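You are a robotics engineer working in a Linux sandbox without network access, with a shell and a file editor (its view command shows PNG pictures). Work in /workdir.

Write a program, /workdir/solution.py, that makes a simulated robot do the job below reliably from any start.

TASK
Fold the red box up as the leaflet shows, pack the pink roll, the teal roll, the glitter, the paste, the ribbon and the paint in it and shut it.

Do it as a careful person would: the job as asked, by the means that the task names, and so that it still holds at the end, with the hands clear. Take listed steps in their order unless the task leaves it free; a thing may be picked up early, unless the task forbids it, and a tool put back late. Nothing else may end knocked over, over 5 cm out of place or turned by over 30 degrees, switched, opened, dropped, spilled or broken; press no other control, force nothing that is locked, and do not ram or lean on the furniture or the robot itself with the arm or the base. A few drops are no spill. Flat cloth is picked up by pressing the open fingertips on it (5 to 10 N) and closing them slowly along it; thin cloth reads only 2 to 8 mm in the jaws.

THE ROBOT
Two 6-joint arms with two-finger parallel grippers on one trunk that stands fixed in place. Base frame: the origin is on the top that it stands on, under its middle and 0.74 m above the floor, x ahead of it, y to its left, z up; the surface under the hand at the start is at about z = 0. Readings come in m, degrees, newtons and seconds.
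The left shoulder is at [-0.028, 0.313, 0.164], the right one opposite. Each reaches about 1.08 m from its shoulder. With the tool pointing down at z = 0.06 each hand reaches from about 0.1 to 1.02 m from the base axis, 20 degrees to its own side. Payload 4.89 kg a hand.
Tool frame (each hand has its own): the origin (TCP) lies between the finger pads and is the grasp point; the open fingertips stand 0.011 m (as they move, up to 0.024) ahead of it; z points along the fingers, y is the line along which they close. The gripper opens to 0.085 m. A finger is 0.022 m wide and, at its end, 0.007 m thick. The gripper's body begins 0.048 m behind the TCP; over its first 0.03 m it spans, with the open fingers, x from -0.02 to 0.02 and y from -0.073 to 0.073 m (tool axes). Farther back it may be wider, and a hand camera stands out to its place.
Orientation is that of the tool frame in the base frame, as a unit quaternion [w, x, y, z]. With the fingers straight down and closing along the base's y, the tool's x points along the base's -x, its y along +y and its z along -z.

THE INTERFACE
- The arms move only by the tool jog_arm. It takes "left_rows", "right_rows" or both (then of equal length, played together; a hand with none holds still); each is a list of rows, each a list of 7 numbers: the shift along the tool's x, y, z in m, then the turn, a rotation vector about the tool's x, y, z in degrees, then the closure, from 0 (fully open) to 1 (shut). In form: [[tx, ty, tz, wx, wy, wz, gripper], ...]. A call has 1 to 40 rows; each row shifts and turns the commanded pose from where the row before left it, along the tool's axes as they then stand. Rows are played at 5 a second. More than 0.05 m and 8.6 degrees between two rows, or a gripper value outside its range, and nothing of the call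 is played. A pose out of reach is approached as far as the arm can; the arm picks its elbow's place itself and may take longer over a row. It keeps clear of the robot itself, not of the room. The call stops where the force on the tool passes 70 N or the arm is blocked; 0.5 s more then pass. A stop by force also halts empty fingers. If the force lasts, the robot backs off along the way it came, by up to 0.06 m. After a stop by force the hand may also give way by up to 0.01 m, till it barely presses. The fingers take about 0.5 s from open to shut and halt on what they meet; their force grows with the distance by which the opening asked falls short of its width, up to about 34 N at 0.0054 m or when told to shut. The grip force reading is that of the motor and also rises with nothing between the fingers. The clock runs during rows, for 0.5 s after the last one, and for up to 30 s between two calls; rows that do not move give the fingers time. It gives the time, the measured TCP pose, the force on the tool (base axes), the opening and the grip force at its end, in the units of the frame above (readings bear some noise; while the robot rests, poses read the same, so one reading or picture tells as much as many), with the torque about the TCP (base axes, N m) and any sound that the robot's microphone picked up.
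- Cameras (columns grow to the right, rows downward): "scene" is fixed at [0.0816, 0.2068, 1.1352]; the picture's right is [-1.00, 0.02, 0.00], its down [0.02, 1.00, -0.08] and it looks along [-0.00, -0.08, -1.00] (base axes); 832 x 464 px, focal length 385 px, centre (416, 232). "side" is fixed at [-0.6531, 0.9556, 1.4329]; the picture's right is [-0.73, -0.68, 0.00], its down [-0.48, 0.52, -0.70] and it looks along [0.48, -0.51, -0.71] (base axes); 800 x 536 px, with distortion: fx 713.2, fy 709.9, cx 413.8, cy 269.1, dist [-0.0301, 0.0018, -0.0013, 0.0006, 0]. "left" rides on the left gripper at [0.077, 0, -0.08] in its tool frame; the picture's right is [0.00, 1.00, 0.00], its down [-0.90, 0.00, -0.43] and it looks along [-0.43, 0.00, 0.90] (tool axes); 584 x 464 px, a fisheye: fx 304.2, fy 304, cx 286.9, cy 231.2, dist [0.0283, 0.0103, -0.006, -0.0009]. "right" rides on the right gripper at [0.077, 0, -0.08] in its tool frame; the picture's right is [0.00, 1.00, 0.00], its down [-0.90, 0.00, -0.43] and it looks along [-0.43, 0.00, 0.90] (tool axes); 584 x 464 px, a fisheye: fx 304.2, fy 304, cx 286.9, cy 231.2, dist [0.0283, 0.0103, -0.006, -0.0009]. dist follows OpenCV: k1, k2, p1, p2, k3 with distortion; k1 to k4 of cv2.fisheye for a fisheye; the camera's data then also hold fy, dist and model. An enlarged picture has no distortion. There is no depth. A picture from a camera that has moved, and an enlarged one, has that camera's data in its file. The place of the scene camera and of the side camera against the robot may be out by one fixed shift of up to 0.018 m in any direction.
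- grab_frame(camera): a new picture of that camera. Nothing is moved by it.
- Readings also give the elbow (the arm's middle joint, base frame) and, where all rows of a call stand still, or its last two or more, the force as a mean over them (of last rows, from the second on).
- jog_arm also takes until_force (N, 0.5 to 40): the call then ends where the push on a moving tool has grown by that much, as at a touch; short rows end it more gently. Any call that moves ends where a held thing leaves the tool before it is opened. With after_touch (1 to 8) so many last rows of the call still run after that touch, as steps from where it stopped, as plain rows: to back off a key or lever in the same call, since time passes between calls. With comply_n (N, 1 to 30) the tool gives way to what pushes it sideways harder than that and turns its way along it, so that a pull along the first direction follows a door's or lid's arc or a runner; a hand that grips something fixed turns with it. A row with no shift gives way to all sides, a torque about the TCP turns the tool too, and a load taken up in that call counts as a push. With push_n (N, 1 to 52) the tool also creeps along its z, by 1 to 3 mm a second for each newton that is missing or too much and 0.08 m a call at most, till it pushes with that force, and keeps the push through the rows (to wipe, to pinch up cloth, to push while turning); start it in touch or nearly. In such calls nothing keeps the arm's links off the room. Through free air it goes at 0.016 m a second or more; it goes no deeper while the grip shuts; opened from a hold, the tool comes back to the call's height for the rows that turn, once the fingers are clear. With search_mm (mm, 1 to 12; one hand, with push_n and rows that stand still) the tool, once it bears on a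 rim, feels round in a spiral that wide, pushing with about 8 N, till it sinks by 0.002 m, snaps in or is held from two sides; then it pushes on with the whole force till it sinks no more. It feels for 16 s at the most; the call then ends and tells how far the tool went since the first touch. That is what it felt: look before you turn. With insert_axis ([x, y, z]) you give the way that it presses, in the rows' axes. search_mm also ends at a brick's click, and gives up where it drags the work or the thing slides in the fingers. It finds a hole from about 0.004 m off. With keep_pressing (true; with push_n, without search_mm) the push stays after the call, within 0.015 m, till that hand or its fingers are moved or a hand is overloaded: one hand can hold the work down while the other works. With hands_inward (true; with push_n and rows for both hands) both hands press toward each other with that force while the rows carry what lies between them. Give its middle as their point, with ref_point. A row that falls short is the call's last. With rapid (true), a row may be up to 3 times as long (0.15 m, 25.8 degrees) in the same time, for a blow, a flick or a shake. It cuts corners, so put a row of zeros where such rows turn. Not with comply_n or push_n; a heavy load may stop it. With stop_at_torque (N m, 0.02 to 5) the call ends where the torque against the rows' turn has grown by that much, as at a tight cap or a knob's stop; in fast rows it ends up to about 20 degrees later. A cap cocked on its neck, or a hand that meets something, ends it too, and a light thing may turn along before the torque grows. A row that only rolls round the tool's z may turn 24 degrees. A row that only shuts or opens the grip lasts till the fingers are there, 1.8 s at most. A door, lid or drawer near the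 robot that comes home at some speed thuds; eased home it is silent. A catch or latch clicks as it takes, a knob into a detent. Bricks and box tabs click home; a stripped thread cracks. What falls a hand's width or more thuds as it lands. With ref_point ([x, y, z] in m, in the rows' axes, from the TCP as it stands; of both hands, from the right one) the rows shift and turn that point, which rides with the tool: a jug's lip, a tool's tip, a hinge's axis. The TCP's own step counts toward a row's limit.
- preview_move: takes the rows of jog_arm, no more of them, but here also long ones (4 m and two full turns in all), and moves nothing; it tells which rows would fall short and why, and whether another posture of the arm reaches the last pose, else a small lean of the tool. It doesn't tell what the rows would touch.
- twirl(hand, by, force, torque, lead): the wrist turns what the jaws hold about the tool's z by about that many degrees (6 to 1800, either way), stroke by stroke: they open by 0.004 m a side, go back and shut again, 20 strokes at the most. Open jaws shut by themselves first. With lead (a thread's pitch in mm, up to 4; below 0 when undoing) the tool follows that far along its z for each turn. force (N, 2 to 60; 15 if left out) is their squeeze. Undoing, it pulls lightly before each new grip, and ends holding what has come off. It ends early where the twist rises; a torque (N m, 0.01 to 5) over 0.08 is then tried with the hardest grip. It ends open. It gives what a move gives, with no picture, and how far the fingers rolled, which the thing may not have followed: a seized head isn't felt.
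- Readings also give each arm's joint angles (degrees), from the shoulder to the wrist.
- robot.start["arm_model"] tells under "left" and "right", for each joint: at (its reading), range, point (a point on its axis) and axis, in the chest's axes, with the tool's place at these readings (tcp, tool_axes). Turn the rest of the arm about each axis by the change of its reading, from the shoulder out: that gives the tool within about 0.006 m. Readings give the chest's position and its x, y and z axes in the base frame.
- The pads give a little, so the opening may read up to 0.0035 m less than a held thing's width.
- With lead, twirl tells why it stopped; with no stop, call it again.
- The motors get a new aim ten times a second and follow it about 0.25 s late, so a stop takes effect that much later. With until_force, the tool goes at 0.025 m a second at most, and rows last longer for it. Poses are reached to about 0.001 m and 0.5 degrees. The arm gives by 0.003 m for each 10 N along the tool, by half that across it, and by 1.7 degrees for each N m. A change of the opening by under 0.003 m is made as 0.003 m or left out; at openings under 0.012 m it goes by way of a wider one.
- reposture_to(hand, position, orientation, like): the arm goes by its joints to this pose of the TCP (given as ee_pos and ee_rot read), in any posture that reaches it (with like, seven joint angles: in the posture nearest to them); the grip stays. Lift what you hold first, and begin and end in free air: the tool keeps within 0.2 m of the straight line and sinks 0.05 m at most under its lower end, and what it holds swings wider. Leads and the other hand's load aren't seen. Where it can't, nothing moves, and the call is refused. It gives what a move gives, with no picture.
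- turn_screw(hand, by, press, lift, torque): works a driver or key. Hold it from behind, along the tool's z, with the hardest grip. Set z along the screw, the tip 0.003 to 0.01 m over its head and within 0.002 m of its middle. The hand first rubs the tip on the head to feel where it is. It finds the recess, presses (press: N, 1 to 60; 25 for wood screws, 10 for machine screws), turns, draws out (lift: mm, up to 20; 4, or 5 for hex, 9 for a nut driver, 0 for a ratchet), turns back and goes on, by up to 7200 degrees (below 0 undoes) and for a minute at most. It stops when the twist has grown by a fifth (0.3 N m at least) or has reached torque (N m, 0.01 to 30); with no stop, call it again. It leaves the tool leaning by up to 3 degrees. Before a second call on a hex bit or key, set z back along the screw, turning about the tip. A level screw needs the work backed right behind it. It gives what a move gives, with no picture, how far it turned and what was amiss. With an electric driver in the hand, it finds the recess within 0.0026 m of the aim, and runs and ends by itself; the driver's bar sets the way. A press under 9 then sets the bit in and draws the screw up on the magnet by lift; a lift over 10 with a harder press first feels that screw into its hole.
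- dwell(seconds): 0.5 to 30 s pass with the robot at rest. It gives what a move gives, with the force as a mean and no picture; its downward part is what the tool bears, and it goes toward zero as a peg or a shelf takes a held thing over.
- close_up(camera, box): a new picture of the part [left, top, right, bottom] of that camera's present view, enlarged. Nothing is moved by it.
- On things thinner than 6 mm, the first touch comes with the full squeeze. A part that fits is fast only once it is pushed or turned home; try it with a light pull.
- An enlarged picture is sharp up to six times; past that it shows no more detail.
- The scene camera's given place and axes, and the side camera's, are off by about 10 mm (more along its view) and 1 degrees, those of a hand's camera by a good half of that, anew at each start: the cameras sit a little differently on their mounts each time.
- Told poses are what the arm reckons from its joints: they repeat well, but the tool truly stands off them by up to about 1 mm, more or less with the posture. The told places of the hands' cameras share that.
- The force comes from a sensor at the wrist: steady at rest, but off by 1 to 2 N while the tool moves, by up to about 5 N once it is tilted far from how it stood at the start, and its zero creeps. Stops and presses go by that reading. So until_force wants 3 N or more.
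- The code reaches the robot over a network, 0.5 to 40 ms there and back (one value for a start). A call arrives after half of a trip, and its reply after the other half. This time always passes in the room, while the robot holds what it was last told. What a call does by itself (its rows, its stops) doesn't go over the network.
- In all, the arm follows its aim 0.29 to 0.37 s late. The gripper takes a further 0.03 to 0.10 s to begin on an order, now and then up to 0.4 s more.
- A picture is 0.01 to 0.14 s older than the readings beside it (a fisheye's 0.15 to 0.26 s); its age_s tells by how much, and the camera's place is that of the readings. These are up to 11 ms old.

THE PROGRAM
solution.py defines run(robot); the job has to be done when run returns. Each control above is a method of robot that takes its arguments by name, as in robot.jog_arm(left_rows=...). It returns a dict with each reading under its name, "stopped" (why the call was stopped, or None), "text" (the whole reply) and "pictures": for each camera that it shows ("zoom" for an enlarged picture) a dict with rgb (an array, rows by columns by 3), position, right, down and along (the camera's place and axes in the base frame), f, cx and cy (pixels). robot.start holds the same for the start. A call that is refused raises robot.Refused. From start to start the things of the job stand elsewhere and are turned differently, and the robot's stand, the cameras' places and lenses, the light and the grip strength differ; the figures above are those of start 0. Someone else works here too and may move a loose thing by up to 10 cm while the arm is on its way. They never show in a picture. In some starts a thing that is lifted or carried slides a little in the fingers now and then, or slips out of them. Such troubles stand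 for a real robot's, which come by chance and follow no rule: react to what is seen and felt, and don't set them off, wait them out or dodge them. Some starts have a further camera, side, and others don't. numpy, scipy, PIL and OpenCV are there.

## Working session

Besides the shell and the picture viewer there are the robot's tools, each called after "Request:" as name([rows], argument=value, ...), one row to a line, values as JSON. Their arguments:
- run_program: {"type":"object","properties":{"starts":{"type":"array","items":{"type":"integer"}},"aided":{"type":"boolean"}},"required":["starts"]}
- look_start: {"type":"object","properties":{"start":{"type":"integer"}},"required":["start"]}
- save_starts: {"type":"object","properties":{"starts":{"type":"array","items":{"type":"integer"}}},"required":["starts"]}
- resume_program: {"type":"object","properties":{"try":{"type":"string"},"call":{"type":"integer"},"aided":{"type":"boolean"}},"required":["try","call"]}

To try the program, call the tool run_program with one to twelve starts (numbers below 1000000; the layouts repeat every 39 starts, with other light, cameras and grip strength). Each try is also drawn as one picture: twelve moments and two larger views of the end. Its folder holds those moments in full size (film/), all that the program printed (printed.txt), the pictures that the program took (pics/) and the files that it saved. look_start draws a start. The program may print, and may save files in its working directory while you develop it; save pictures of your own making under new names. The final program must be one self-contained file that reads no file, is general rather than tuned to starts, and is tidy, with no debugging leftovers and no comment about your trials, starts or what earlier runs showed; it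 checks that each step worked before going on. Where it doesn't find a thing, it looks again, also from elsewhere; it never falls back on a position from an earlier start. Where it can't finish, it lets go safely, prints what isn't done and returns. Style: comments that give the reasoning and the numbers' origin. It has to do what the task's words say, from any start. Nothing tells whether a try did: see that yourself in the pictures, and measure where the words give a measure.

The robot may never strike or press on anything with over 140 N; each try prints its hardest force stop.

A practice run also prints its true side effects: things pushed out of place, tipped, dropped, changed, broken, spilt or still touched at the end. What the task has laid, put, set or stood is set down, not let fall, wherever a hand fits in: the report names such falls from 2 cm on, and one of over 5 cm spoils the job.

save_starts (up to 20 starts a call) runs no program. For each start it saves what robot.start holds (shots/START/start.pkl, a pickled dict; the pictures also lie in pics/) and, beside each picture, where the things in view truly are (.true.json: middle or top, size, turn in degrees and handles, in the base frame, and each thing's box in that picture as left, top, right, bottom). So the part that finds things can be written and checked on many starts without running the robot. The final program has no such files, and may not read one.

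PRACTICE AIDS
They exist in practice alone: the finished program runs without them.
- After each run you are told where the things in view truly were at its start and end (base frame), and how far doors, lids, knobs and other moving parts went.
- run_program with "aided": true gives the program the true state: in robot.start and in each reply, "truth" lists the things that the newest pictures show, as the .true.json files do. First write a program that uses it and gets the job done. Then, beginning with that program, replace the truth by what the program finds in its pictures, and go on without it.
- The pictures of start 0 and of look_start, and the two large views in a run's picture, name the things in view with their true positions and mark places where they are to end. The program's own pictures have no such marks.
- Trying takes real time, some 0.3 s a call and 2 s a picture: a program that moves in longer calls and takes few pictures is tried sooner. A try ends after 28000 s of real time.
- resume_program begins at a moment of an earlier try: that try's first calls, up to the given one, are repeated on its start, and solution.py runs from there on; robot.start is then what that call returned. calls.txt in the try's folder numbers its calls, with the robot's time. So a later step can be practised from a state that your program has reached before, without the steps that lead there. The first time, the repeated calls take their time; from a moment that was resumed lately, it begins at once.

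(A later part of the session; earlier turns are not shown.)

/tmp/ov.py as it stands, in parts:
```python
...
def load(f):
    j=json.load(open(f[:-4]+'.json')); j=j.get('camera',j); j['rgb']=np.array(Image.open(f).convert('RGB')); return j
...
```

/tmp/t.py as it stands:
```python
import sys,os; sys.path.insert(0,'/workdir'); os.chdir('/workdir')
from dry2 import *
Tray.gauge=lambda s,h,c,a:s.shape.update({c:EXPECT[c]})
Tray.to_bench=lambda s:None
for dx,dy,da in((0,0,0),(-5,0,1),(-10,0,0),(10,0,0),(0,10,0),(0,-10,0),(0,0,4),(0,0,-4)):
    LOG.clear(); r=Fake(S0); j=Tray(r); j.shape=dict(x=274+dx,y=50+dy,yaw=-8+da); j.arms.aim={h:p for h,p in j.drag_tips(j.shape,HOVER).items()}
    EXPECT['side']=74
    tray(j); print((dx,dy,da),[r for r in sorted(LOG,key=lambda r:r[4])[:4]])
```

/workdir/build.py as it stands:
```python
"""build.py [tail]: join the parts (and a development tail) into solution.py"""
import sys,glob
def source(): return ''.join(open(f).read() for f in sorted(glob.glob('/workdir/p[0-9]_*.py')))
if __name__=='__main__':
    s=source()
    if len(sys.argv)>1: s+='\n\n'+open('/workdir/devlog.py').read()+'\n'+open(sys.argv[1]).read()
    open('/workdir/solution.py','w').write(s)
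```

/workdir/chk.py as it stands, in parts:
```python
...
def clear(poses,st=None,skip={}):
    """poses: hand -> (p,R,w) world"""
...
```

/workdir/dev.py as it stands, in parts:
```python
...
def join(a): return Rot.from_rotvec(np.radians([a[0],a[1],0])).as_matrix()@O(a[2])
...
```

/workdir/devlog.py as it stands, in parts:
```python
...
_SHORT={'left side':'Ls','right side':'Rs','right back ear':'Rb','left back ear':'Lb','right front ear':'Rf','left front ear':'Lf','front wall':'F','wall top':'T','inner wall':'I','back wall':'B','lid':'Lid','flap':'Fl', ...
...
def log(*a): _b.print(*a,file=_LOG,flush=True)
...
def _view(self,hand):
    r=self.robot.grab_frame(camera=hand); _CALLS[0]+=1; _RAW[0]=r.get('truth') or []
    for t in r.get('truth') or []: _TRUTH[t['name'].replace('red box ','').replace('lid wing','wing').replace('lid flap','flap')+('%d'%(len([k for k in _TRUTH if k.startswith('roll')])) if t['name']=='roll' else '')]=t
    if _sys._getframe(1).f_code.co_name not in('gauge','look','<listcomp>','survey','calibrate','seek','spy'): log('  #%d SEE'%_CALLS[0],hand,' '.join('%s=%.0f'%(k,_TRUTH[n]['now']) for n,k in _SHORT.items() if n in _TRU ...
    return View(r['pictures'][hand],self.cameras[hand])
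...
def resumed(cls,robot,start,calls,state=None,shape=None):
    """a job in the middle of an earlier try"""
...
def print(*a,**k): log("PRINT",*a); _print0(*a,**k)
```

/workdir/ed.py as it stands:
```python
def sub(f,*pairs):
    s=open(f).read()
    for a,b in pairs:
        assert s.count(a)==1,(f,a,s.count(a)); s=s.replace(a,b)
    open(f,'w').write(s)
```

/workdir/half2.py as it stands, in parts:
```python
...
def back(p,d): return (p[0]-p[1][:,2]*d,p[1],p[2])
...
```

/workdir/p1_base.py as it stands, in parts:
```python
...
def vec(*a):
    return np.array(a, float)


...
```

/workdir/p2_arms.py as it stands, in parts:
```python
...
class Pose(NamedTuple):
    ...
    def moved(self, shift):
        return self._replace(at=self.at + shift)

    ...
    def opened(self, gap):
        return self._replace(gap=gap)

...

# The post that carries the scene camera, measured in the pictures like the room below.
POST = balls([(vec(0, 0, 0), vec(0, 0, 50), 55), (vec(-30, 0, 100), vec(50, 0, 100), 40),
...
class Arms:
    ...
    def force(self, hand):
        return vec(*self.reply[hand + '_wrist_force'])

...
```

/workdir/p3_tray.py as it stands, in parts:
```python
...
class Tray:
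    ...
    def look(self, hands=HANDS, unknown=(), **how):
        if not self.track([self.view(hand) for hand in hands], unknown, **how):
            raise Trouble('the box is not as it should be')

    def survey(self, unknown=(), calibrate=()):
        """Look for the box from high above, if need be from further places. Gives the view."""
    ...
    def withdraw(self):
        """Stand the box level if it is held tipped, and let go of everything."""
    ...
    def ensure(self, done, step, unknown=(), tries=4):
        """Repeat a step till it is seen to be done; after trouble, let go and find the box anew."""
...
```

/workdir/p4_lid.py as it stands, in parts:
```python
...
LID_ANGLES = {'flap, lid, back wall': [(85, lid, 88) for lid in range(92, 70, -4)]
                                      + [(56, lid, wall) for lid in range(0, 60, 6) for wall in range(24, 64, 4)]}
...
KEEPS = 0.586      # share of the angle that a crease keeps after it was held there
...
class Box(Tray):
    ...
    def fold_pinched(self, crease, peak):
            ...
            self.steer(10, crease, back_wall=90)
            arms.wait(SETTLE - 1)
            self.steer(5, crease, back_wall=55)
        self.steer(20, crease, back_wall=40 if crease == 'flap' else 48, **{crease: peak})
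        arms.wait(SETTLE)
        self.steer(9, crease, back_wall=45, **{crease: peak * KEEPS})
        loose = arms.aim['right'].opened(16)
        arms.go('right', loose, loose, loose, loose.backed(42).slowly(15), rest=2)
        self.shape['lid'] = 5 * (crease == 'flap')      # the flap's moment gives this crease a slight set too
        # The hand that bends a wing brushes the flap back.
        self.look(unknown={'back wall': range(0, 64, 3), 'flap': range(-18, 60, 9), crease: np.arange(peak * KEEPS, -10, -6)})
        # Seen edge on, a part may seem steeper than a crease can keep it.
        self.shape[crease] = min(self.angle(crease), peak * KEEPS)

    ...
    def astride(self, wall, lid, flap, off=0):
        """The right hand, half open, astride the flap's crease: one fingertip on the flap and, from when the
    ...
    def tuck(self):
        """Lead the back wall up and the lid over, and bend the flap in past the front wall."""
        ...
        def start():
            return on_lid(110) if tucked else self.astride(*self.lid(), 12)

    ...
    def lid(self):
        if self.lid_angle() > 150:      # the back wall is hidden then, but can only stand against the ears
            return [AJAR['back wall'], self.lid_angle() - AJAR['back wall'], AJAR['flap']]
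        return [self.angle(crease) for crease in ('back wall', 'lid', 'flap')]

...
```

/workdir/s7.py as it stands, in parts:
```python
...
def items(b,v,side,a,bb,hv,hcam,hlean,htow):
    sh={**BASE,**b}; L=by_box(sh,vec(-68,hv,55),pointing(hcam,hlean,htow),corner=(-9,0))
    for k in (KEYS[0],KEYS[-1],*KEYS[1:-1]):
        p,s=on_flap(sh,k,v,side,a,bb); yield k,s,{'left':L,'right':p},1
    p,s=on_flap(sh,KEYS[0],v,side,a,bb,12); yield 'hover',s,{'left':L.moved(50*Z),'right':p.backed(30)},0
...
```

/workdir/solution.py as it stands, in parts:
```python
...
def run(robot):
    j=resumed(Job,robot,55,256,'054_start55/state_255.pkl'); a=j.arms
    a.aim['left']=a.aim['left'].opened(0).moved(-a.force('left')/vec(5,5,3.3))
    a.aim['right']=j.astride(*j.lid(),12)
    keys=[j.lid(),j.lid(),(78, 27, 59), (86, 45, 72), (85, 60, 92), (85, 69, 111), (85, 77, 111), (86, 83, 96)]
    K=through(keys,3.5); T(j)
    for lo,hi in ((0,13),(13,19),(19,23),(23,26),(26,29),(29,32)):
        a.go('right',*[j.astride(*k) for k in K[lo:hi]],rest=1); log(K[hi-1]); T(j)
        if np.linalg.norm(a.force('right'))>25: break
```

```bash
cd /workdir && python3 - <<'E'
from ed import sub
sub('p4_lid.py',
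('''        self.shape['lid'] = 5 * (crease == 'flap')      # the flap's moment gives this crease a slight set too
        # The hand that bends a wing brushes the flap back.
        self.look(unknown={'back wall': range(0, 64, 3), 'flap': range(-18, 60, 9), crease: np.arange(peak * KEEPS, -10, -6)})
''','''        # The flap's moment gives the lid's crease a slight set too; the hand that bends a wing brushes the flap back.
        self.shape.update({'lid': 5} if crease == 'flap' else {'flap': -9})
        self.look(unknown={'back wall': range(0, 64, 3), crease: np.arange(peak * KEEPS, -10, -6)})
'''))
E
cat > t6.py <<'E'
def T(j,cams=('left','right','scene')):
    for c in cams:
        r=j.robot.grab_frame(camera=c); _CALLS[0]+=1
        for t in r.get('truth') or []: _TRUTH[t['name'].replace('red box ','').replace('lid wing','wing').replace('lid flap','flap')]=t
    log('     TRUE',' '.join('%s=%.1f'%(k,_TRUTH[n]['now']) for n,k in _SHORT.items() if n in _TRUTH and abs(_TRUTH[n]['now'])>1)); _TRUTH.clear()
def run(robot):
    j=resumed(Job,robot,55,256,'054_start55/state_255.pkl'); a=j.arms; j.locked=j.calibrated=True
    a.aim['left']=a.aim['left'].opened(0).moved(-a.force('left')/vec(5,5,3.3))
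    a.aim['right']=j.astride(*j.lid(),12)
    T(j,('side','scene') if 'side' in _pickle.load(open('/workdir/shots/16/start.pkl','rb'))['pictures'] and 0 else ('scene',))
    try: j.tuck()
    except Trouble as t: print(t)
    j.withdraw(); j.survey(LID_ANGLES); T(j)
    j.ensure(lambda:j.closed,j.shut,LID_ANGLES); print('closed',j.closed)
E
python3 build.py t6.py; sed -i 's/^Tray.gauge=.*//' /tmp/t.py; cat dry2.py | head -50
```

```text
"""dry run of the final parts: all moves are taken as done"""
import build,pickle
exec(build.source())
S0=pickle.load(open('/workdir/shots/1/start.pkl','rb'))
class Fake:
    def __init__(s,start): s.start=dict(start,text='',stopped=None); s.t=0
    def jog_arm(s,**k): s.t+=0.5+0.2*len(k.get('left_rows') or k['right_rows']); return s.start
    def dwell(s,seconds): s.t+=seconds+0.5; return s.start
LOG=[]
import env
WHICH=[slice(None)]
def gaps(row):
    out=[]; B={}
    for h,p in row.items():
        b,sp=arm_body(h,p); H=env.hand(p); A=B[h]=np.vstack([b[b[:,3]>41],H]); x,y,z,r=A.T
        out+=[(sp,h[0]+' joint'),(between(A,POST),h[0]+' post'),(env.leaf(A,WHICH[0]).min(),h[0]+' leaf'),(env.board(H,WHICH[0]).min()+BOARD_OK[0],h[0]+' board'),
              ((y+540-r).min(),h[0]+' wallR'),((735-x-r).min(),h[0]+' wallF'),((np.hypot(np.maximum(520-x,0),np.maximum(470-z,0))-r).min(),h[0]+' shelf'),(H[48:,2].min()+20,h[0]+' table')]
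    if len(B)>1: out.append((between(*B.values()),'arms'))
    return min(out)
BOARD_OK=[0]
def _move(self,rest=0,limit=None,**ways):
    import sys
    rows,room=self.plan(ways); f=sys._getframe(1)
    while f.f_code.co_name in('go','press','begin','_press','_swing','let_up','travel'): f=f.f_back
    if rows:
        w=min(map(gaps,rows[::-1])); LOG.append((round(w[0]),w[1],f.f_code.co_name,f.f_lineno,round(room))); self.aim=dict(rows[-1]); self.trace+=rows
    self.robot.t+=0.5+0.2*(len(rows)+rest)
Arms.move=_move; Arms.trace=[]; Arms.note=lambda s,r:None
def _press(self,touching,force,**others):
    self.arms.move(2,**others,**{h:[p.moved(5*Z).slowly(25),p.moved(-Z*0).slowly(1.5)] for h,p in touching.items()})
def _swing(self,hand,peg,depth,push,angle):
    self.arms.go(hand,peg(depth+4,0),rest=14); self.arms.go(hand,*[peg(depth*cos(a),depth*sin(a)) for a in range(1,angle+1,6)])
EXPECT={'inner wall':8,'side':78,'ear':82,'wall top':14,'front wall':48,'back wall':40,'wing':87,'flap':76,'lid':0}
Tray.view=lambda *a:None; Tray.track=lambda *a,**k:True; search=lambda v,s,*a:s
def _look(self,hands=HANDS,unknown=(),**k):
    for n in unknown: self.shape[n]=next(v for k,v in EXPECT.items() if n.endswith(k))
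Tray.press=_press; Tray.swing_up=_swing; Tray.look=_look
def report(n=3):
    by={}
    for r in LOG: by.setdefault(r[2],[]).append(r)
    for k,v in by.items(): print('  ',k,[(r[0],r[1],r[3]) for r in sorted(v)[:n]],'guard',min(r[4] for r in v))
def tray(j):
    for h in HANDS: j.fold_side(h)
    for e,s in(('front','left'),('front','right'),('back','right'),('back','left')): j.fold_ear(s,e)
    j.raise_front()
def card(shape):
    P=place(frames(shape),EDGE_OF,EDGE_AT); return np.c_[P,0*P[:,0]]
if __name__=='__main__':
    for k in range(39):
        LOG.clear(); WHICH[0]=slice(k,k+1); r=Fake(pickle.load(open(f'shots/{k}/start.pkl','rb'))); j=Tray(r); j.shape=s0=dict(zip(('x','y','yaw'),env.BOX[k]))
```

Request:
resume_program(try="054_start55", call=256, aided=true)

```text
start 55: the program crashed; ended at 584 s after 4 calls; force stops 0; side effects: kit box roll is still touched; picture: runs/059_start55/film.png
truly, at the start (base frame, m): red box middle [0.154, 0.094, 0.002], turned -83.0 degrees; roll middle [0.071, -0.129, 0.017], turned -103.0 degrees; red box inside top [0.156, 0.094, 0.003], turned -83.0 degrees; roll middle [0.054, -0.203, 0.017], turned -103.0 degrees; glitter middle [0.141, -0.145, 0.018], turned -103.0 degrees; paste middle [0.124, -0.219, 0.018], turned -103.0 degrees; ribbon middle [0.211, -0.162, 0.017], turned -103.0 degrees; paint middle [0.194, -0.236, 0.017], turned -103.0 degrees; crimper leaflet middle [0.634, -0.15, 0.633], turned -90.0 degrees; red box right lid wing middle [0.357, 0.016, 0.002], turned to 0.0 degrees (shut 90.0, open 0.0); red box right back ear middle [0.263, -0.006, 0.002], turned to 0.0 degrees (shut 90.0, open 0.0); board of kit goods middle [0.132, -0.182, 0.004], turned -103.0 degrees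; red box lid middle [0.342, 0.116, 0.002], turned to 0.0 degrees (shut 90.0, open 0.0); red box lid flap middle [0.429, 0.126, 0.002], turned to 0.0 degrees (shut 90.0, open 0.0); red box back wall middle [0.25, 0.105, 0.002], turned to -0.0 degrees (shut 90.0, open 0.0); red box right side middle [0.167, -0.018, 0.002], turned to -0.0 degrees (shut 90.0, open 0.0)
truly, at the end (base frame, m): red box middle [0.271, 0.058, 0.002], turned -100.0 degrees; roll middle [0.281, 0.113, 0.012], turned 158.0 degrees; red box inside top [0.272, 0.058, 0.003], turned -100.0 degrees; roll middle [0.262, 0.005, 0.012], turned -53.0 degrees; glitter middle [0.241, 0.094, 0.013], turned -98.0 degrees; paste middle [0.234, 0.038, 0.013], turned -98.0 degrees; ribbon middle [0.319, 0.085, 0.012], turned -96.0 degrees; paint middle [0.315, 0.024, 0.012], turned -101.0 degrees; red box wall top middle [0.204, 0.069, 0.053], turned to 77.8 degrees (shut 90.0, open 0.0); red box front wall middle [0.2, 0.07, 0.027], turned to 90.6 degrees (shut 90.0, open 0.0); red box inner wall middle [0.207, 0.069, 0.029], turned to 101.3 degrees (shut 90.0, open 0.0); red box left side middle [0.285, 0.144, 0.027], turned to 88.7 degrees (shut 90.0, open 0.0); red box lid flap middle [0.424, 0.032, 0.176], turned to 55.9 degrees (shut 90.0, open 0.0); red box lid middle [0.405, 0.035, 0.098], turned to 18.4 degrees (shut 90.0, open 0.0); red box right lid wing middle [0.376, -0.046, 0.109], turned to 81.7 degrees (shut 90.0, open 0.0); red box left back ear middle [0.348, 0.104, 0.028], turned to 88.8 degrees (shut 90.0, open 0.0)
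truly, parts that move: red box right lid wing turns from 90 (shut) to 0 (open) degrees: 0 at the start, 0 to 84.6 on the way, 81.7 at the end; red box right back ear turns from 90 (shut) to 0 (open) degrees: 0 at the start, 0 to 0 on the way, 0 at the end; red box lid turns from 90 (shut) to 0 (open) degrees: 0 at the start, -0.3 to 40.5 on the way, 18.4 at the end; red box lid flap turns from 90 (shut) to 0 (open) degrees: 0 at the start, 0 to 90.9 on the way, 55.9 at the end; red box back wall turns from 90 (shut) to 0 (open) degrees: -0 at the start, -0 to -0 on the way, -0 at the end; red box right side turns from 90 (shut) to 0 (open) degrees: -0 at the start, -0 to -0 on the way, -0 at the end; red box wall top turns from 90 (shut) to 0 (open) degrees: 77.7 at the start, 77.7 to 77.8 on the way, 77.8 at the end; red box front wall turns from 90 (shut) to 0 (open) degrees: 90.5 at the start, 90.4 to 90.6 on the way, 90.6 at the end
a wing does not go in
Traceback (most recent call last):
  File "solution.py", line 1460, in run
    j.withdraw(); j.survey(LID_ANGLES); T(j)
    ~~~~~~~~~~^^
  File "solution.py", line 627, in withdraw
    return self.draw_back(*HANDS)
           ~~~~~~~~~~~~~~^^^^^^^^
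  File "solution.py", line 646, in draw_back
    for height in (245, 140)[self.angle('back wall') < 20:] for back in (45, 25, 0) for upright in ('', *HANDS, HANDS)]
                  ~~~~~~~~~~^^^^^^^^^^^^^^^^^^^^^^^^^^^^^^^
TypeError: slice indices must be integers or None or have an __index__ method
```

```bash
cd /workdir && cat runs/059_start55/log.txt | cut -c1-190
```

```text
     TRUE Ls=88.7 Lb=88.5 F=90.5 T=77.7 I=101.3 Fl=55.7 Rw=84.6
#258 577s tuck:1042 l(-75.8 48.8 53.2) F(-3.3 3.8 21.8) w0.0 | r(-17.5 -22.8 141.3) F(6.7 -1.1 23.9) w35.3  
#259 584s tuck:1043 l(-75.1 48.1 53.1) F(-6.0 3.4 19.6) w0.0 | r(241.5 -22.2 128.0) F(-0.8 0.6 0.4) w31.9  
PRINT a wing does not go in
```

```bash
cd /workdir; wc -l p*.py; cat p1_base.py
```

```text
  294 p1_base.py
  201 p2_arms.py
  413 p3_tray.py
  191 p4_lid.py
  230 p5_goods.py
   37 p6_run.py
 1366 total
import re
from typing import NamedTuple

import cv2
import numpy as np
from scipy.ndimage import map_coordinates
from scipy.optimize import least_squares
from scipy.spatial.transform import Rotation

X, Y, Z = np.eye(3)
HANDS = ('left', 'right')


class Trouble(Exception):
    """A step did not work and could not be put right."""


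def vec(*a):
    return np.array(a, float)


def sin(deg):
    return np.sin(np.radians(deg))


def cos(deg):
    return np.cos(np.radians(deg))


def unit(a):
    return a / (np.linalg.norm(a, axis=-1, keepdims=True) + 1e-12)


def turn(axis, deg):
    x, y, z = axis
    k = np.array([[0, -z, y], [z, 0, -x], [-y, x, 0]])
    return np.eye(3) + sin(deg) * k + (1 - cos(deg)) * k @ k


def azimuth(d):
    return np.degrees(np.arctan2(d[1], d[0]))


# ---------------------------------------------------------------- the card
# Flat blank in mm, measured in rectified pictures: u runs from the middle of
# the floor toward the lid, v to the left. The card is 3 thick and bends about
# its mid plane.
HALF = 1.5
FLOOR_U, FLOOR_V = 71.5, 86.4      # creases round the floor
WALL = 51.0                        # height of a wall above its crease
EAR_U = 68.3                       # creases of the ears
FRONT_REACH = 106.5                # front crease to the inner wall's cut edge


def mirrored(half):
    return half + [(u, -v) for u, v in half[::-1]]


def panels():
    """name: (parent, point of the crease, direction away from it, outline, its cut edges)"""
    out = {'floor': (None, None, None, mirrored([(-FLOOR_U, FLOOR_V), (FLOOR_U, FLOOR_V)]), ())}
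    rim = FLOOR_V + WALL
    ear = [(EAR_U, 90), (127.7, 90), (127.7, 125.5), (107.7, 135.5), (EAR_U, 135.5)]
    wing = [(130, 82), (131.5, 90), (137, 99.5), (152, 112), (177, 125), (234, 125), (250.6, 82)]
    for s, hand in zip((1, -1), HANDS):
        side = [(-EAR_U, FLOOR_V * s), (-EAR_U, rim * s), (EAR_U, rim * s), (EAR_U, FLOOR_V * s)]
        out[hand + ' side'] = ('floor', side[0], (0, s), side, (1,))
        for a, end in ((-1, ' front ear'), (1, ' back ear')):
            out[hand + end] = (hand + ' side', (EAR_U * a, 0), (a, 0),
                               [(u * a, v * s) for u, v in ear], (0, 1, 2, 3))
    for name, parent, near, far, cut in (
            ('front wall', 'floor', (-71.5, 86.5), (-122.5, 86.5), (0, 2)),
            ('wall top', 'front wall', (-122.5, 83.4), (-128.8, 83.4), ()),
            ('inner wall', 'wall top', (-128.8, 83.4), (-178.0, 80.8), (0, 1, 2)),
            ('back wall', 'floor', (71.5, 86.0), (122.5, 86.0), (0, 2)),
            ('lid', 'back wall', (122.5, 82.0), (255.4, 82.0), ()),
            ('flap', 'lid', (255.4, 77.0), (299.7, 66.0), (0, 1, 2))):
        out[name] = (parent, near, (np.sign(near[0]), 0), mirrored([near, far]), cut)
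    for s, hand in zip((1, -1), HANDS):
        out[hand + ' wing'] = ('lid', (0, 82 * s), (0, s), [(u, v * s) for u, v in wing], range(6))
    return out


PANELS = panels()
NAMES = list(PANELS)
OUTLINES = [np.array(PANELS[name][3], float) for name in NAMES]


def edge_samples():
    """Points every 5 mm along all outlines: place, outward normal, panel, whether the edge is cut."""
    rows = []
    for i, outline in enumerate(OUTLINES):
        for e, (a, b) in enumerate(zip(outline, np.roll(outline, -1, 0))):
            length = np.linalg.norm(b - a)
            normal = vec(b[1] - a[1], a[0] - b[0]) / length
            normal *= np.sign(normal @ (a - outline.mean(0)))
            count = max(1, int((length - 4) / 5))
            for t in (2 + (np.arange(count) + 0.5) * (length - 4) / count) / length:
                p = a + (b - a) * t
                if p[0] > -177.9 or not 27 < abs(p[1]) < 67:      # the two tabs stand out there
                    rows.append([*p, 0, *normal, 0, i, e in PANELS[NAMES[i]][4]])
    rows = np.array(rows)
    return rows[:, :3], rows[:, 3:6], rows[:, 6].astype(int), rows[:, 7] > 0


EDGE_AT, EDGE_OUT, EDGE_OF, EDGE_CUT = edge_samples()


def frames(shape):
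    """Rotation and shift of each panel, from flat (u, v, 0) to the base frame.

    A shape holds x, y, yaw and each crease's angle; z and pitch (about the
    front wall's foot) are for when the box is held up."""
    yaw = turn(Z, shape['yaw'])
    rot = yaw @ turn(Y, -shape.get('pitch', 0))
    middle = vec(shape['x'], shape['y'], shape.get('z', 0) + HALF)
    out = {'floor': (rot, middle + (yaw - rot) @ vec(-FLOOR_U - HALF, 0, -HALF))}
    for name, (parent, at, away, _, _) in PANELS.items():
        if parent:
            bend, at = turn((away[1], -away[0], 0), shape.get(name, 0)), vec(*at, 0)
            rot, shift = out[parent]
            out[name] = (rot @ bend, rot @ (at - bend @ at) + shift)
    return np.array([out[n][0] for n in NAMES]), np.array([out[n][1] for n in NAMES])


def place(frame, owner, points):
    return np.einsum('nij,nj->ni', frame[0][owner], points) + frame[1][owner]


def first_hit(frame, eye, points, skip, margin):
    """Share of the way from the eye to each point at which card is first met (inf for never)."""
    first = np.full(len(points), np.inf)
    for i, (rot, shift, outline) in enumerate(zip(*frame, OUTLINES)):
        e, p = (eye - shift) @ rot, (points - shift) @ rot
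        t = (e[2] - np.sign(e[2]) * HALF) / (e[2] - p[:, 2] + 1e-9)
        q = (e[:2] + t[:, None] * (p[:, :2] - e[:2]))[:, None] - outline
        d = unit(np.roll(outline, -1, 0) - outline)
        side = d[:, 0] * q[..., 1] - d[:, 1] * q[..., 0]
        hit = ((side > -margin).all(1) | (side < margin).all(1)) & (t > 0) & (skip != i)
        first[hit] = np.minimum(first, t)[hit]
    return first


# ---------------------------------------------------------------- seeing
class Camera:
    """What stays the same for a hand's camera: its colour cast and how it sits off its told place."""

    def __init__(self, picture):
        # The start picture shows mostly table and walls, which are near grey.
        rgb = picture['rgb'][::4, ::4].reshape(-1, 3).astype(np.float32)
        level = rgb.sum(1)
        self.gain = 150 / np.median(rgb[level > np.percentile(level, 55)], 0)
        self.mount = np.zeros(6)      # shift in mm and turn in degrees, in its own axes


class View:
    def __init__(self, picture, camera):
        self.lens, self.camera = picture, camera
        self.told = np.array(picture['position']) * 1000
        u, _, v = np.linalg.svd(np.array([picture[k] for k in ('right', 'down', 'along')]).T)
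        self.axes = u @ v
        self.rgb = cv2.GaussianBlur(picture['rgb'].astype(np.float32), (0, 0), 0.7) * camera.gain
        self.red = self.rgb[..., 0] - self.rgb[..., 1]
        self.light = self.rgb[..., 0] + self.rgb[..., 1] + 10

    def eye(self):
        return self.told + self.axes @ self.camera.mount[:3]

    def project(self, points):
        axes = self.axes @ Rotation.from_rotvec(self.camera.mount[3:], degrees=True).as_matrix()
        d, c = (points - self.eye()) @ axes, self.lens
        r = np.hypot(d[..., 0], d[..., 1]) + 1e-9
        t = np.minimum(np.arctan2(r, d[..., 2]), 1.4)
        scale = t * np.polyval([*c['dist'][::-1], 1], t * t) / r
        return np.stack([c['cx'] + c['f'] * d[..., 0] * scale, c['cy'] + c['fy'] * d[..., 1] * scale], -1)

    def inside(self, uv):
        return ((uv > 6) & (uv < vec(*self.red.shape[::-1]) - 7)).all(-1)

    @staticmethod
    def sample(image, uv):
        return map_coordinates(image, [uv[..., 1], uv[..., 0]], order=1, mode='nearest')

    def outline(self, shape):
        """Points where red should end in this view: panel, place in it, place in the room, way out."""
        frame, eye = frames(shape), self.eye()
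        rot, middle = frame[0][EDGE_OF], place(frame, EDGE_OF, EDGE_AT)
        ray = unit(eye - middle)
        facing = (ray * rot[:, :, 2]).sum(1)
        outward = np.einsum('nij,nj->ni', rot, EDGE_OUT)
        across = unit(np.cross(np.cross(outward, rot[:, :, 2]), ray))
        across *= np.sign((across * outward).sum(1))[:, None]
        # A cut edge is not red, so red ends at the face turned to us. A bent
        # crease is round and red, and shows only against the background.
        offset = np.where(EDGE_CUT[:, None], np.sign(facing)[:, None] * rot[:, :, 2], across) * HALF
        points = middle + offset
        keep = (abs(facing) > 0.2) & self.inside(self.project(points))
        keep &= np.where(EDGE_CUT, first_hit(frame, eye, points, EDGE_OF, 2) > 0.98,
                         np.isinf(first_hit(frame, eye, points + 3 * across, -1, 0.5)))
        local = EDGE_AT + np.einsum('nji,nj->ni', rot, offset)
        return EDGE_OF[keep], local[keep], points[keep], across[keep]

    def match(self, shape, reach):
        """Look across the expected outline, up to reach mm, for the nearest step from red to not red."""
        owner, local, points, across = self.outline(shape)
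        uv = self.project(points)
        normal = self.project(points + across) - uv
        span = np.clip(reach * np.linalg.norm(normal, axis=1), 2.5, 30)
        normal = unit(normal)
        steps = np.arange(-span.max(initial=1) - 4, span.max(initial=1) + 4, 0.5)
        line = uv[:, None] + steps[None, :, None] * normal[:, None]
        red, light = self.sample(self.red, line), self.sample(self.light, line)
        inner, outer = np.s_[:, :-11], np.s_[:, 11:]      # 2.5 px to either side
        half = (red[inner] + red[outer]) / 2
        before, after = red[:, 5:-6] - half, red[:, 6:-5] - half
        at = steps[5:-6] + 0.5 * before / np.maximum(before - after, 1e-6)
        # Card reads 0.45 or more in red / light, all else under 0.3; the black fingers are no edge.
        good = ((before > 0) & (after <= 0) & (red[inner] > 0.35 * light[inner])
                & (red[outer] < 0.27 * light[outer]) & (red[inner] - red[outer] > 20)
                & (light[outer] > 90) & (abs(at) < span[:, None]))
        best = np.argmin(np.where(good, abs(at), 1e9), 1)
        row = np.arange(len(best))
        hit = good[row, best]
        return owner[hit], local[hit], normal[hit], (uv + at[row, best][:, None] * normal)[hit]

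    def clashes(self, shape, slant=0):
        """For points 7 mm to either side of the outline: whether their colour speaks against this shape.

        Panels seen at less than that slant are left out."""
        frame, eye, lid = frames(shape), self.eye(), NAMES.index('lid')
        points = np.vstack([place(frame, EDGE_OF, EDGE_AT + side * EDGE_OUT) for side in (-7, 7)])
        facing = (unit(eye - points) * np.tile(frame[0][EDGE_OF, :, 2], (2, 1))).sum(1)
        points = points[self.inside(self.project(points)) & (abs(facing) >= sin(slant))]
        red, light = (self.sample(image, self.project(points)) for image in (self.red, self.light))
        hit = first_hit(frame, eye, points, -1, -3)
        pale = (red < 0.15 * light) & (light > 200)
        if shape.get('front wall', 0) > 80:      # goods may hide what lies low in the tray
            pale &= points[:, 2] > 22
        if (eye - frame[1][lid]) @ frame[0][lid, :, 2] < 0:      # the lid's outside bears white print
            pale &= first_hit(frame, eye, points, lid, -3) == hit
        bare = np.isinf(first_hit(frame, eye, points, -1, 4))
        return np.r_[pale[np.isfinite(hit) & (light > 90)], (red > 0.35 * light)[bare & (light > 90)]]

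    def rims(self, shape, panel):
        """Score for a panel that stands before red: its cut edge should show there as a line that is not red."""
        frame, eye = frames(shape), self.eye()
        pick = EDGE_CUT & (EDGE_OF == NAMES.index(panel))
        rot, points = frame[0][NAMES.index(panel)], place(frame, EDGE_OF[pick], EDGE_AT[pick])
        seen = ((unit(eye - points) * (EDGE_OUT[pick] @ rot.T)).sum(1) > 0.4) & self.inside(self.project(points))
        points = points[seen & (first_hit(frame, eye, points, EDGE_OF[pick], 1) > 0.98)]
        uv = self.project(points[:, None] + vec(-6, -1.5, 0, 1.5, 6)[:, None] * rot[:, 2])
        red = self.sample(self.red, uv) > 0.33 * self.sample(self.light, uv)
        return (red[:, 0] & red[:, 4] & ~red[:, 2]).sum() - red.all(1).sum()

    def misses(self, frame, matched):
        owner, local, normal, uv = matched
        return ((self.project(place(frame, owner, local)) - uv) * normal).sum(1)


def fit(views, shape, spread, calibrate=(), reaches=(8, 4, 2.5, 2)):
    """Adjust the entries of shape named in spread (their uncertainty), and the given cameras' mounts.

    Returns the new shape and how many outline points agree with it."""
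    shape, names = dict(shape), list(spread)
    prior = np.r_[[shape.get(n, 0) for n in names], np.zeros(6 * len(calibrate))]
    # A hand's camera is told to about 5 mm (more along its view) and 0.6 degrees; an edge is found to half a pixel.
    sigma = np.r_[list(spread.values()), [5, 5, 10, 0.6, 0.6, 0.6] * len(calibrate)]
    x = np.concatenate([prior[:len(names)]] + [c.mount for c in calibrate])

    def apply(x):
        shape.update(zip(names, x))
        for camera, mount in zip(calibrate, x[len(names):].reshape(-1, 6)):
            camera.mount = mount.copy()
        return frames(shape)

    def residuals(x):
        frame = apply(x)
        miss = np.concatenate([v.misses(frame, m) for v, m in zip(views, matches)]) / slack
        return np.r_[slack * np.sign(miss) * np.sqrt(np.log1p(miss ** 2)), 0.5 * (x - prior) / sigma]      # Cauchy loss

    for reach in reaches:
        apply(x)
        matches, slack = [v.match(shape, reach) for v in views], max(0.5, reach / 4)
        x = least_squares(residuals, x, x_scale=sigma, max_nfev=8).x
    frame = apply(x)
    return shape, sum((abs(v.misses(frame, m)) < 1.5).sum() for v, m in zip(views, matches))


def scan(views, shape, creases, values):
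    """The shape with the angle of a crease (or the angles of several, 'a, b') that the pictures bear out best."""
    names = creases.split(', ')
    weight = 3 if 'lid' in names else 1      # a shut lid's edge lies on the tray's rim and would be matched twice
    return max(({**shape, **dict(zip(names, np.atleast_1d(a)))} for a in values),
               key=lambda s: sum(len(v.match(s, 4)[0]) - weight * v.clashes(s).sum() + 2 * v.rims(s, names[0]) for v in views))
```

```bash
cd /workdir; cat p2_arms.py
```

```text
# ---------------------------------------------------------------- the arms
def pointing(camera, lean=0, toward=0):
    """Tool axes: fingers down, the camera at one azimuth, the hand leaning toward another."""
    return turn((-sin(toward), cos(toward), 0), lean) @ turn(Z, camera + 180) @ np.diag([-1., 1, -1])


def tip_ahead(gap):
    """The fingers swing on 57 mm links: their tips are 11 mm ahead of the TCP open, 24 shut."""
    return np.sqrt(57.15 ** 2 - (gap / 2 - 5) ** 2) - 33.25


class Pose(NamedTuple):
    at: np.ndarray        # TCP in mm
    axes: np.ndarray
    gap: float = 0        # opening asked of the fingers
    pace: float = 45      # mm a row on the way here

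    def moved(self, shift):
        return self._replace(at=self.at + shift)

    def backed(self, way):
        return self.moved(-way * self.axes[:, 2])

    def opened(self, gap):
        return self._replace(gap=gap)

    def slowly(self, pace):
        return self._replace(pace=pace)


def balls(links):
    """Cover (start, end, radius) links with balls: rows of x, y, z, radius."""
    return np.array([[*p, radius] for a, b, radius in links
                     for p in np.linspace(a, b, int(np.linalg.norm(b - a) / radius * 2) + 2)])


def between(a, b):
    return (np.linalg.norm(a[:, None, :3] - b[:, :3], axis=2) - a[:, None, 3] - b[:, 3]).min()


# The post that carries the scene camera, measured in the pictures like the room below.
POST = balls([(vec(0, 0, 0), vec(0, 0, 50), 55), (vec(-30, 0, 100), vec(50, 0, 100), 40),
              (vec(0, 0, 100), vec(-100, 0, 800), 35)])


def arm_body(hand, pose):
    """Balls round an arm in this pose, and how far it is from its limits and from itself.

    The link lengths are those of arm_model; the left arm is the right one's mirror image."""
    flip = vec(1, -1 if hand == 'left' else 1, 1)
    p, (x, y, z), foot = pose.at * flip, pose.axes.T * flip, vec(60, -420, 164)
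    third = p - 242 * z
    heading = azimuth(third - foot) - np.degrees(np.arcsin(min(1, 134 / np.hypot(*(third - foot)[:2]))))
    ahead, aside = vec(cos(heading), sin(heading), 0), vec(-sin(heading), cos(heading), 0)
    link = unit(np.cross(z, aside))
    second = third - 100 * link
    first = second - 134 * aside
    r = first - foot
    bend = np.degrees(np.arccos(np.clip((r @ r - 425 ** 2 - 392 ** 2) / (2 * 425 * 392), -1, 1)))
    lift = azimuth((r[2], r @ ahead)) - azimuth((425 + 392 * cos(bend), 392 * sin(bend)))
    elbow = foot + 425 * (sin(lift) * ahead + cos(lift) * Z)
    roll = azimuth((-link @ x, np.cross(x, link) @ z))
    root = balls([(foot - 164 * Z, foot + 20 * Z, 65), (foot + 40 * aside, foot + 160 * aside, 60),
                  (foot + 138 * aside, elbow + 138 * aside, 55)])
    fore = balls([(elbow + 10 * aside, elbow + 160 * aside, 62), (elbow + 7 * aside, first + 7 * aside, 42)])
    wrist = balls([(first - 15 * aside, second - 7 * aside, 43), (second - 15 * link, third, 43),
                   (third - 15 * z, third + 100 * z, 43)])
    tool = balls([(p - 140 * z, p - 85 * z, 40), (p - 65 * z - 45 * y, p - 65 * z + 45 * y, 20),
                  (p - 88 * z + 40 * x, p - 88 * z + 80 * x, 20), (p - 40 * z, p - 10 * z, 15)])
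    spare = min(5 * (160 - bend), 3 * (bend - 15), 2 * (174 - abs(roll)), 3 * (72 - 90 + np.degrees(np.arccos(abs(z @ aside)))),
                between(root, np.vstack([wrist, tool])), between(fore, tool))
    return np.vstack([root, fore, wrist, tool]) * [*flip, 1], spare


def room_gap(body):
    """Distance to the walls, the shelf, the standing leaflet, the table and the post."""
    x, y, z, radius = body.T
    shelf = np.hypot(np.maximum(520 - x, 0), np.maximum(470 - z, 0))
    face = np.max([0.4 * z - 0.92 * (x - 305), z - 270, x - 560, 0 * x], 0)
    leaflet = np.hypot(face, np.maximum(np.interp(x, (305, 420), (225, 190)) - y, 0))
    table = np.where(radius < 44, z + 15 * (radius < 16), np.inf)      # the fingers may come down to it
    return min((np.min([y + 540, 735 - x, shelf, leaflet, table], 0) - radius).min(), between(body, POST))


def clearance(poses):
    """The least room in mm that the arms have in these poses."""
    bodies, spares = zip(*(arm_body(hand, pose) for hand, pose in poses.items()))
    return min(*spares, *map(room_gap, bodies), between(*bodies) if len(bodies) > 1 else np.inf)


def lean_and_roll(hand, axes):
    """The tool's lean as a rotation vector, and the camera's azimuth as the wrist has to wind to it."""
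    axis = np.cross(-Z, axes[:, 2])
    lean = azimuth((-axes[2, 2], np.linalg.norm(axis)))
    least = -50 if hand == 'left' else -310      # the last joint's two ends meet about there
    roll = azimuth(turn(unit(axis), -lean) @ axes[:, 0])
    return vec(*unit(axis)[:2] * lean, (roll - least) % 360 + least)


def stride(hand, start, end):
    """The poses, one a row, that lead from start to end."""
    a, b = lean_and_roll(hand, start.axes), lean_and_roll(hand, end.axes)
    swing = np.degrees(Rotation.from_matrix(start.axes.T @ end.axes).magnitude())
    if swing < 40:
        b[2] = a[2] + (b[2] - a[2] + 180) % 360 - 180
    if swing > 8.4:
        swing = np.linalg.norm((b - a)[:2]) + abs(b - a)[2]
    count = int(np.ceil(max(0.1, np.linalg.norm(end.at - start.at) / end.pace - 1e-6, swing / 8.4)))
    poses = []
    for share in np.arange(1, count + 1) / count:
        *lean, roll = a + (b - a) * share
        axes = turn(unit(vec(*lean, 0)), np.hypot(*lean)) @ pointing(roll)
        poses.append(Pose(start.at + (end.at - start.at) * share, axes, end.gap))
    return poses


class Arms:
    def __init__(self, robot):
        self.robot, self.reply, self.heard = robot, robot.start, ''
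        self.aim = {hand: self.measured(hand) for hand in HANDS}

    def measured(self, hand):
        w, *xyz = self.reply[hand + '_ee_rot']
        return Pose(vec(*self.reply[hand + '_ee_pos']) * 1000, Rotation.from_quat([*xyz, w]).as_matrix(),
                    float(np.clip(self.reply[hand + '_grip_width'] * 1000, 0, 85)))

    def force(self, hand):
        return vec(*self.reply[hand + '_wrist_force'])

    def plan(self, ways):
        """Rows of poses for both hands together, and the least room along them."""
        paths = {}
        for hand in HANDS:
            paths[hand] = [self.aim[hand]]
            for pose in ways.get(hand, ()):
                paths[hand] += stride(hand, paths[hand][-1], pose)
        count = max(map(len, paths.values()))
        rows = [{hand: path[min(i, len(path) - 1)] for hand, path in paths.items()} for i in range(1, count)]
        return rows, min(map(clearance, rows[::-2]), default=np.inf)

    def move(self, rest=0, limit=None, **ways):
        """Take each named hand through its poses; two rows of rest let it settle for a reading or picture.

        With a limit, it is trouble when a hand meets that force in N."""
        rows, room = self.plan(ways)
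        if room < min(-5, clearance(self.aim) - 1):
            raise Trouble('there is no room for the arms')
        rows += (rows[-1:] or [dict(self.aim)]) * rest
        for first in range(0, len(rows), 40):
            steps = {hand + '_rows': [self.step(hand, row[hand]) for row in rows[first:first + 40]] for hand in ways}
            reply = self.robot.jog_arm(**steps, **({'until_force': limit} if limit else {}))
            # Half open fingers that brush the card on both sides count as holding it, and the robot
            # halts and relaxes both hands when that touch ends. Nothing is lost then, so the move goes on.
            halt = re.search(r'row (\d+) \((\w+) hand\): the held thing left', reply['stopped'] or '')
            if halt and (ahead := rows[first + int(halt[1]) - 1:])[0][halt[2]].gap > 0:
                self.reply, self.heard = reply, self.heard + reply['text']
                self.aim = {hand: self.measured(hand) for hand in HANDS}
                return self.move(**{hand: [row[hand] for row in ahead] for hand in HANDS})
            self.note(reply)

    def roundabout(self, hand, way):
        """The way itself if the arm has room along its last leg, else the roomiest of some detours."""
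        start, end = [self.aim[hand], *way][-2:]
        line = stride(hand, start, end)
        if min(clearance({hand: pose}) for pose in line[::2]) > min(0, clearance({hand: start}) - 1):
            return way
        vias = [line[len(line) * i // 4].moved(100 * side) for i in (1, 2, 3) for side in (X, -X, Y, -Y, Z)]
        via = max(vias, key=lambda via: min(clearance({hand: p}) for p in (stride(hand, start, via) + stride(hand, via, end))[1::2]))
        return [*way[:-1], via, end]

    def travel(self, **ways):
        """A move through free air: where the arms would meet, one of them sets out later."""
        ways = {hand: self.roundabout(hand, way) for hand, way in ways.items()}
        options = [{**ways, late: [self.aim[late]] * wait + ways[late]} for wait in (0, 4, 8, 16) for late in ways]
        self.move(2, **max(options, key=lambda option: min(self.plan(option)[1], 15)))
        # Rows are steps from the robot's own aim. After trouble ours may be out, which shows here in free air.
        for hand in ways:
            aim, there = self.aim[hand], self.measured(hand)
            if np.linalg.norm(there.at - aim.at) > 2.5 or np.trace(there.axes.T @ aim.axes) < 1 + 2 * cos(1.5):
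                self.aim[hand] = there.opened(aim.gap)
                self.go(hand, aim, rest=2)

    def go(self, hand, *poses, rest=0):
        self.move(rest, **{hand: poses})

    def step(self, hand, pose):
        last, self.aim[hand] = self.aim[hand], pose
        swing = Rotation.from_matrix(last.axes.T @ pose.axes).as_rotvec(degrees=True)
        return [*map(float, [*(pose.at - last.at) @ last.axes / 1000, *swing, 1 - pose.gap / 85])]

    def note(self, reply):
        self.reply = reply
        self.heard += reply['text']
        if reply['stopped'] or 'out of reach' in reply['text']:
            self.aim = {h: self.measured(h).opened(self.aim[h].gap) for h in HANDS}
            raise Trouble('an arm was stopped: ' + (reply['stopped'] or 'it fell short'))

    def wait(self, seconds):
        self.note(self.robot.dwell(seconds=seconds))
```

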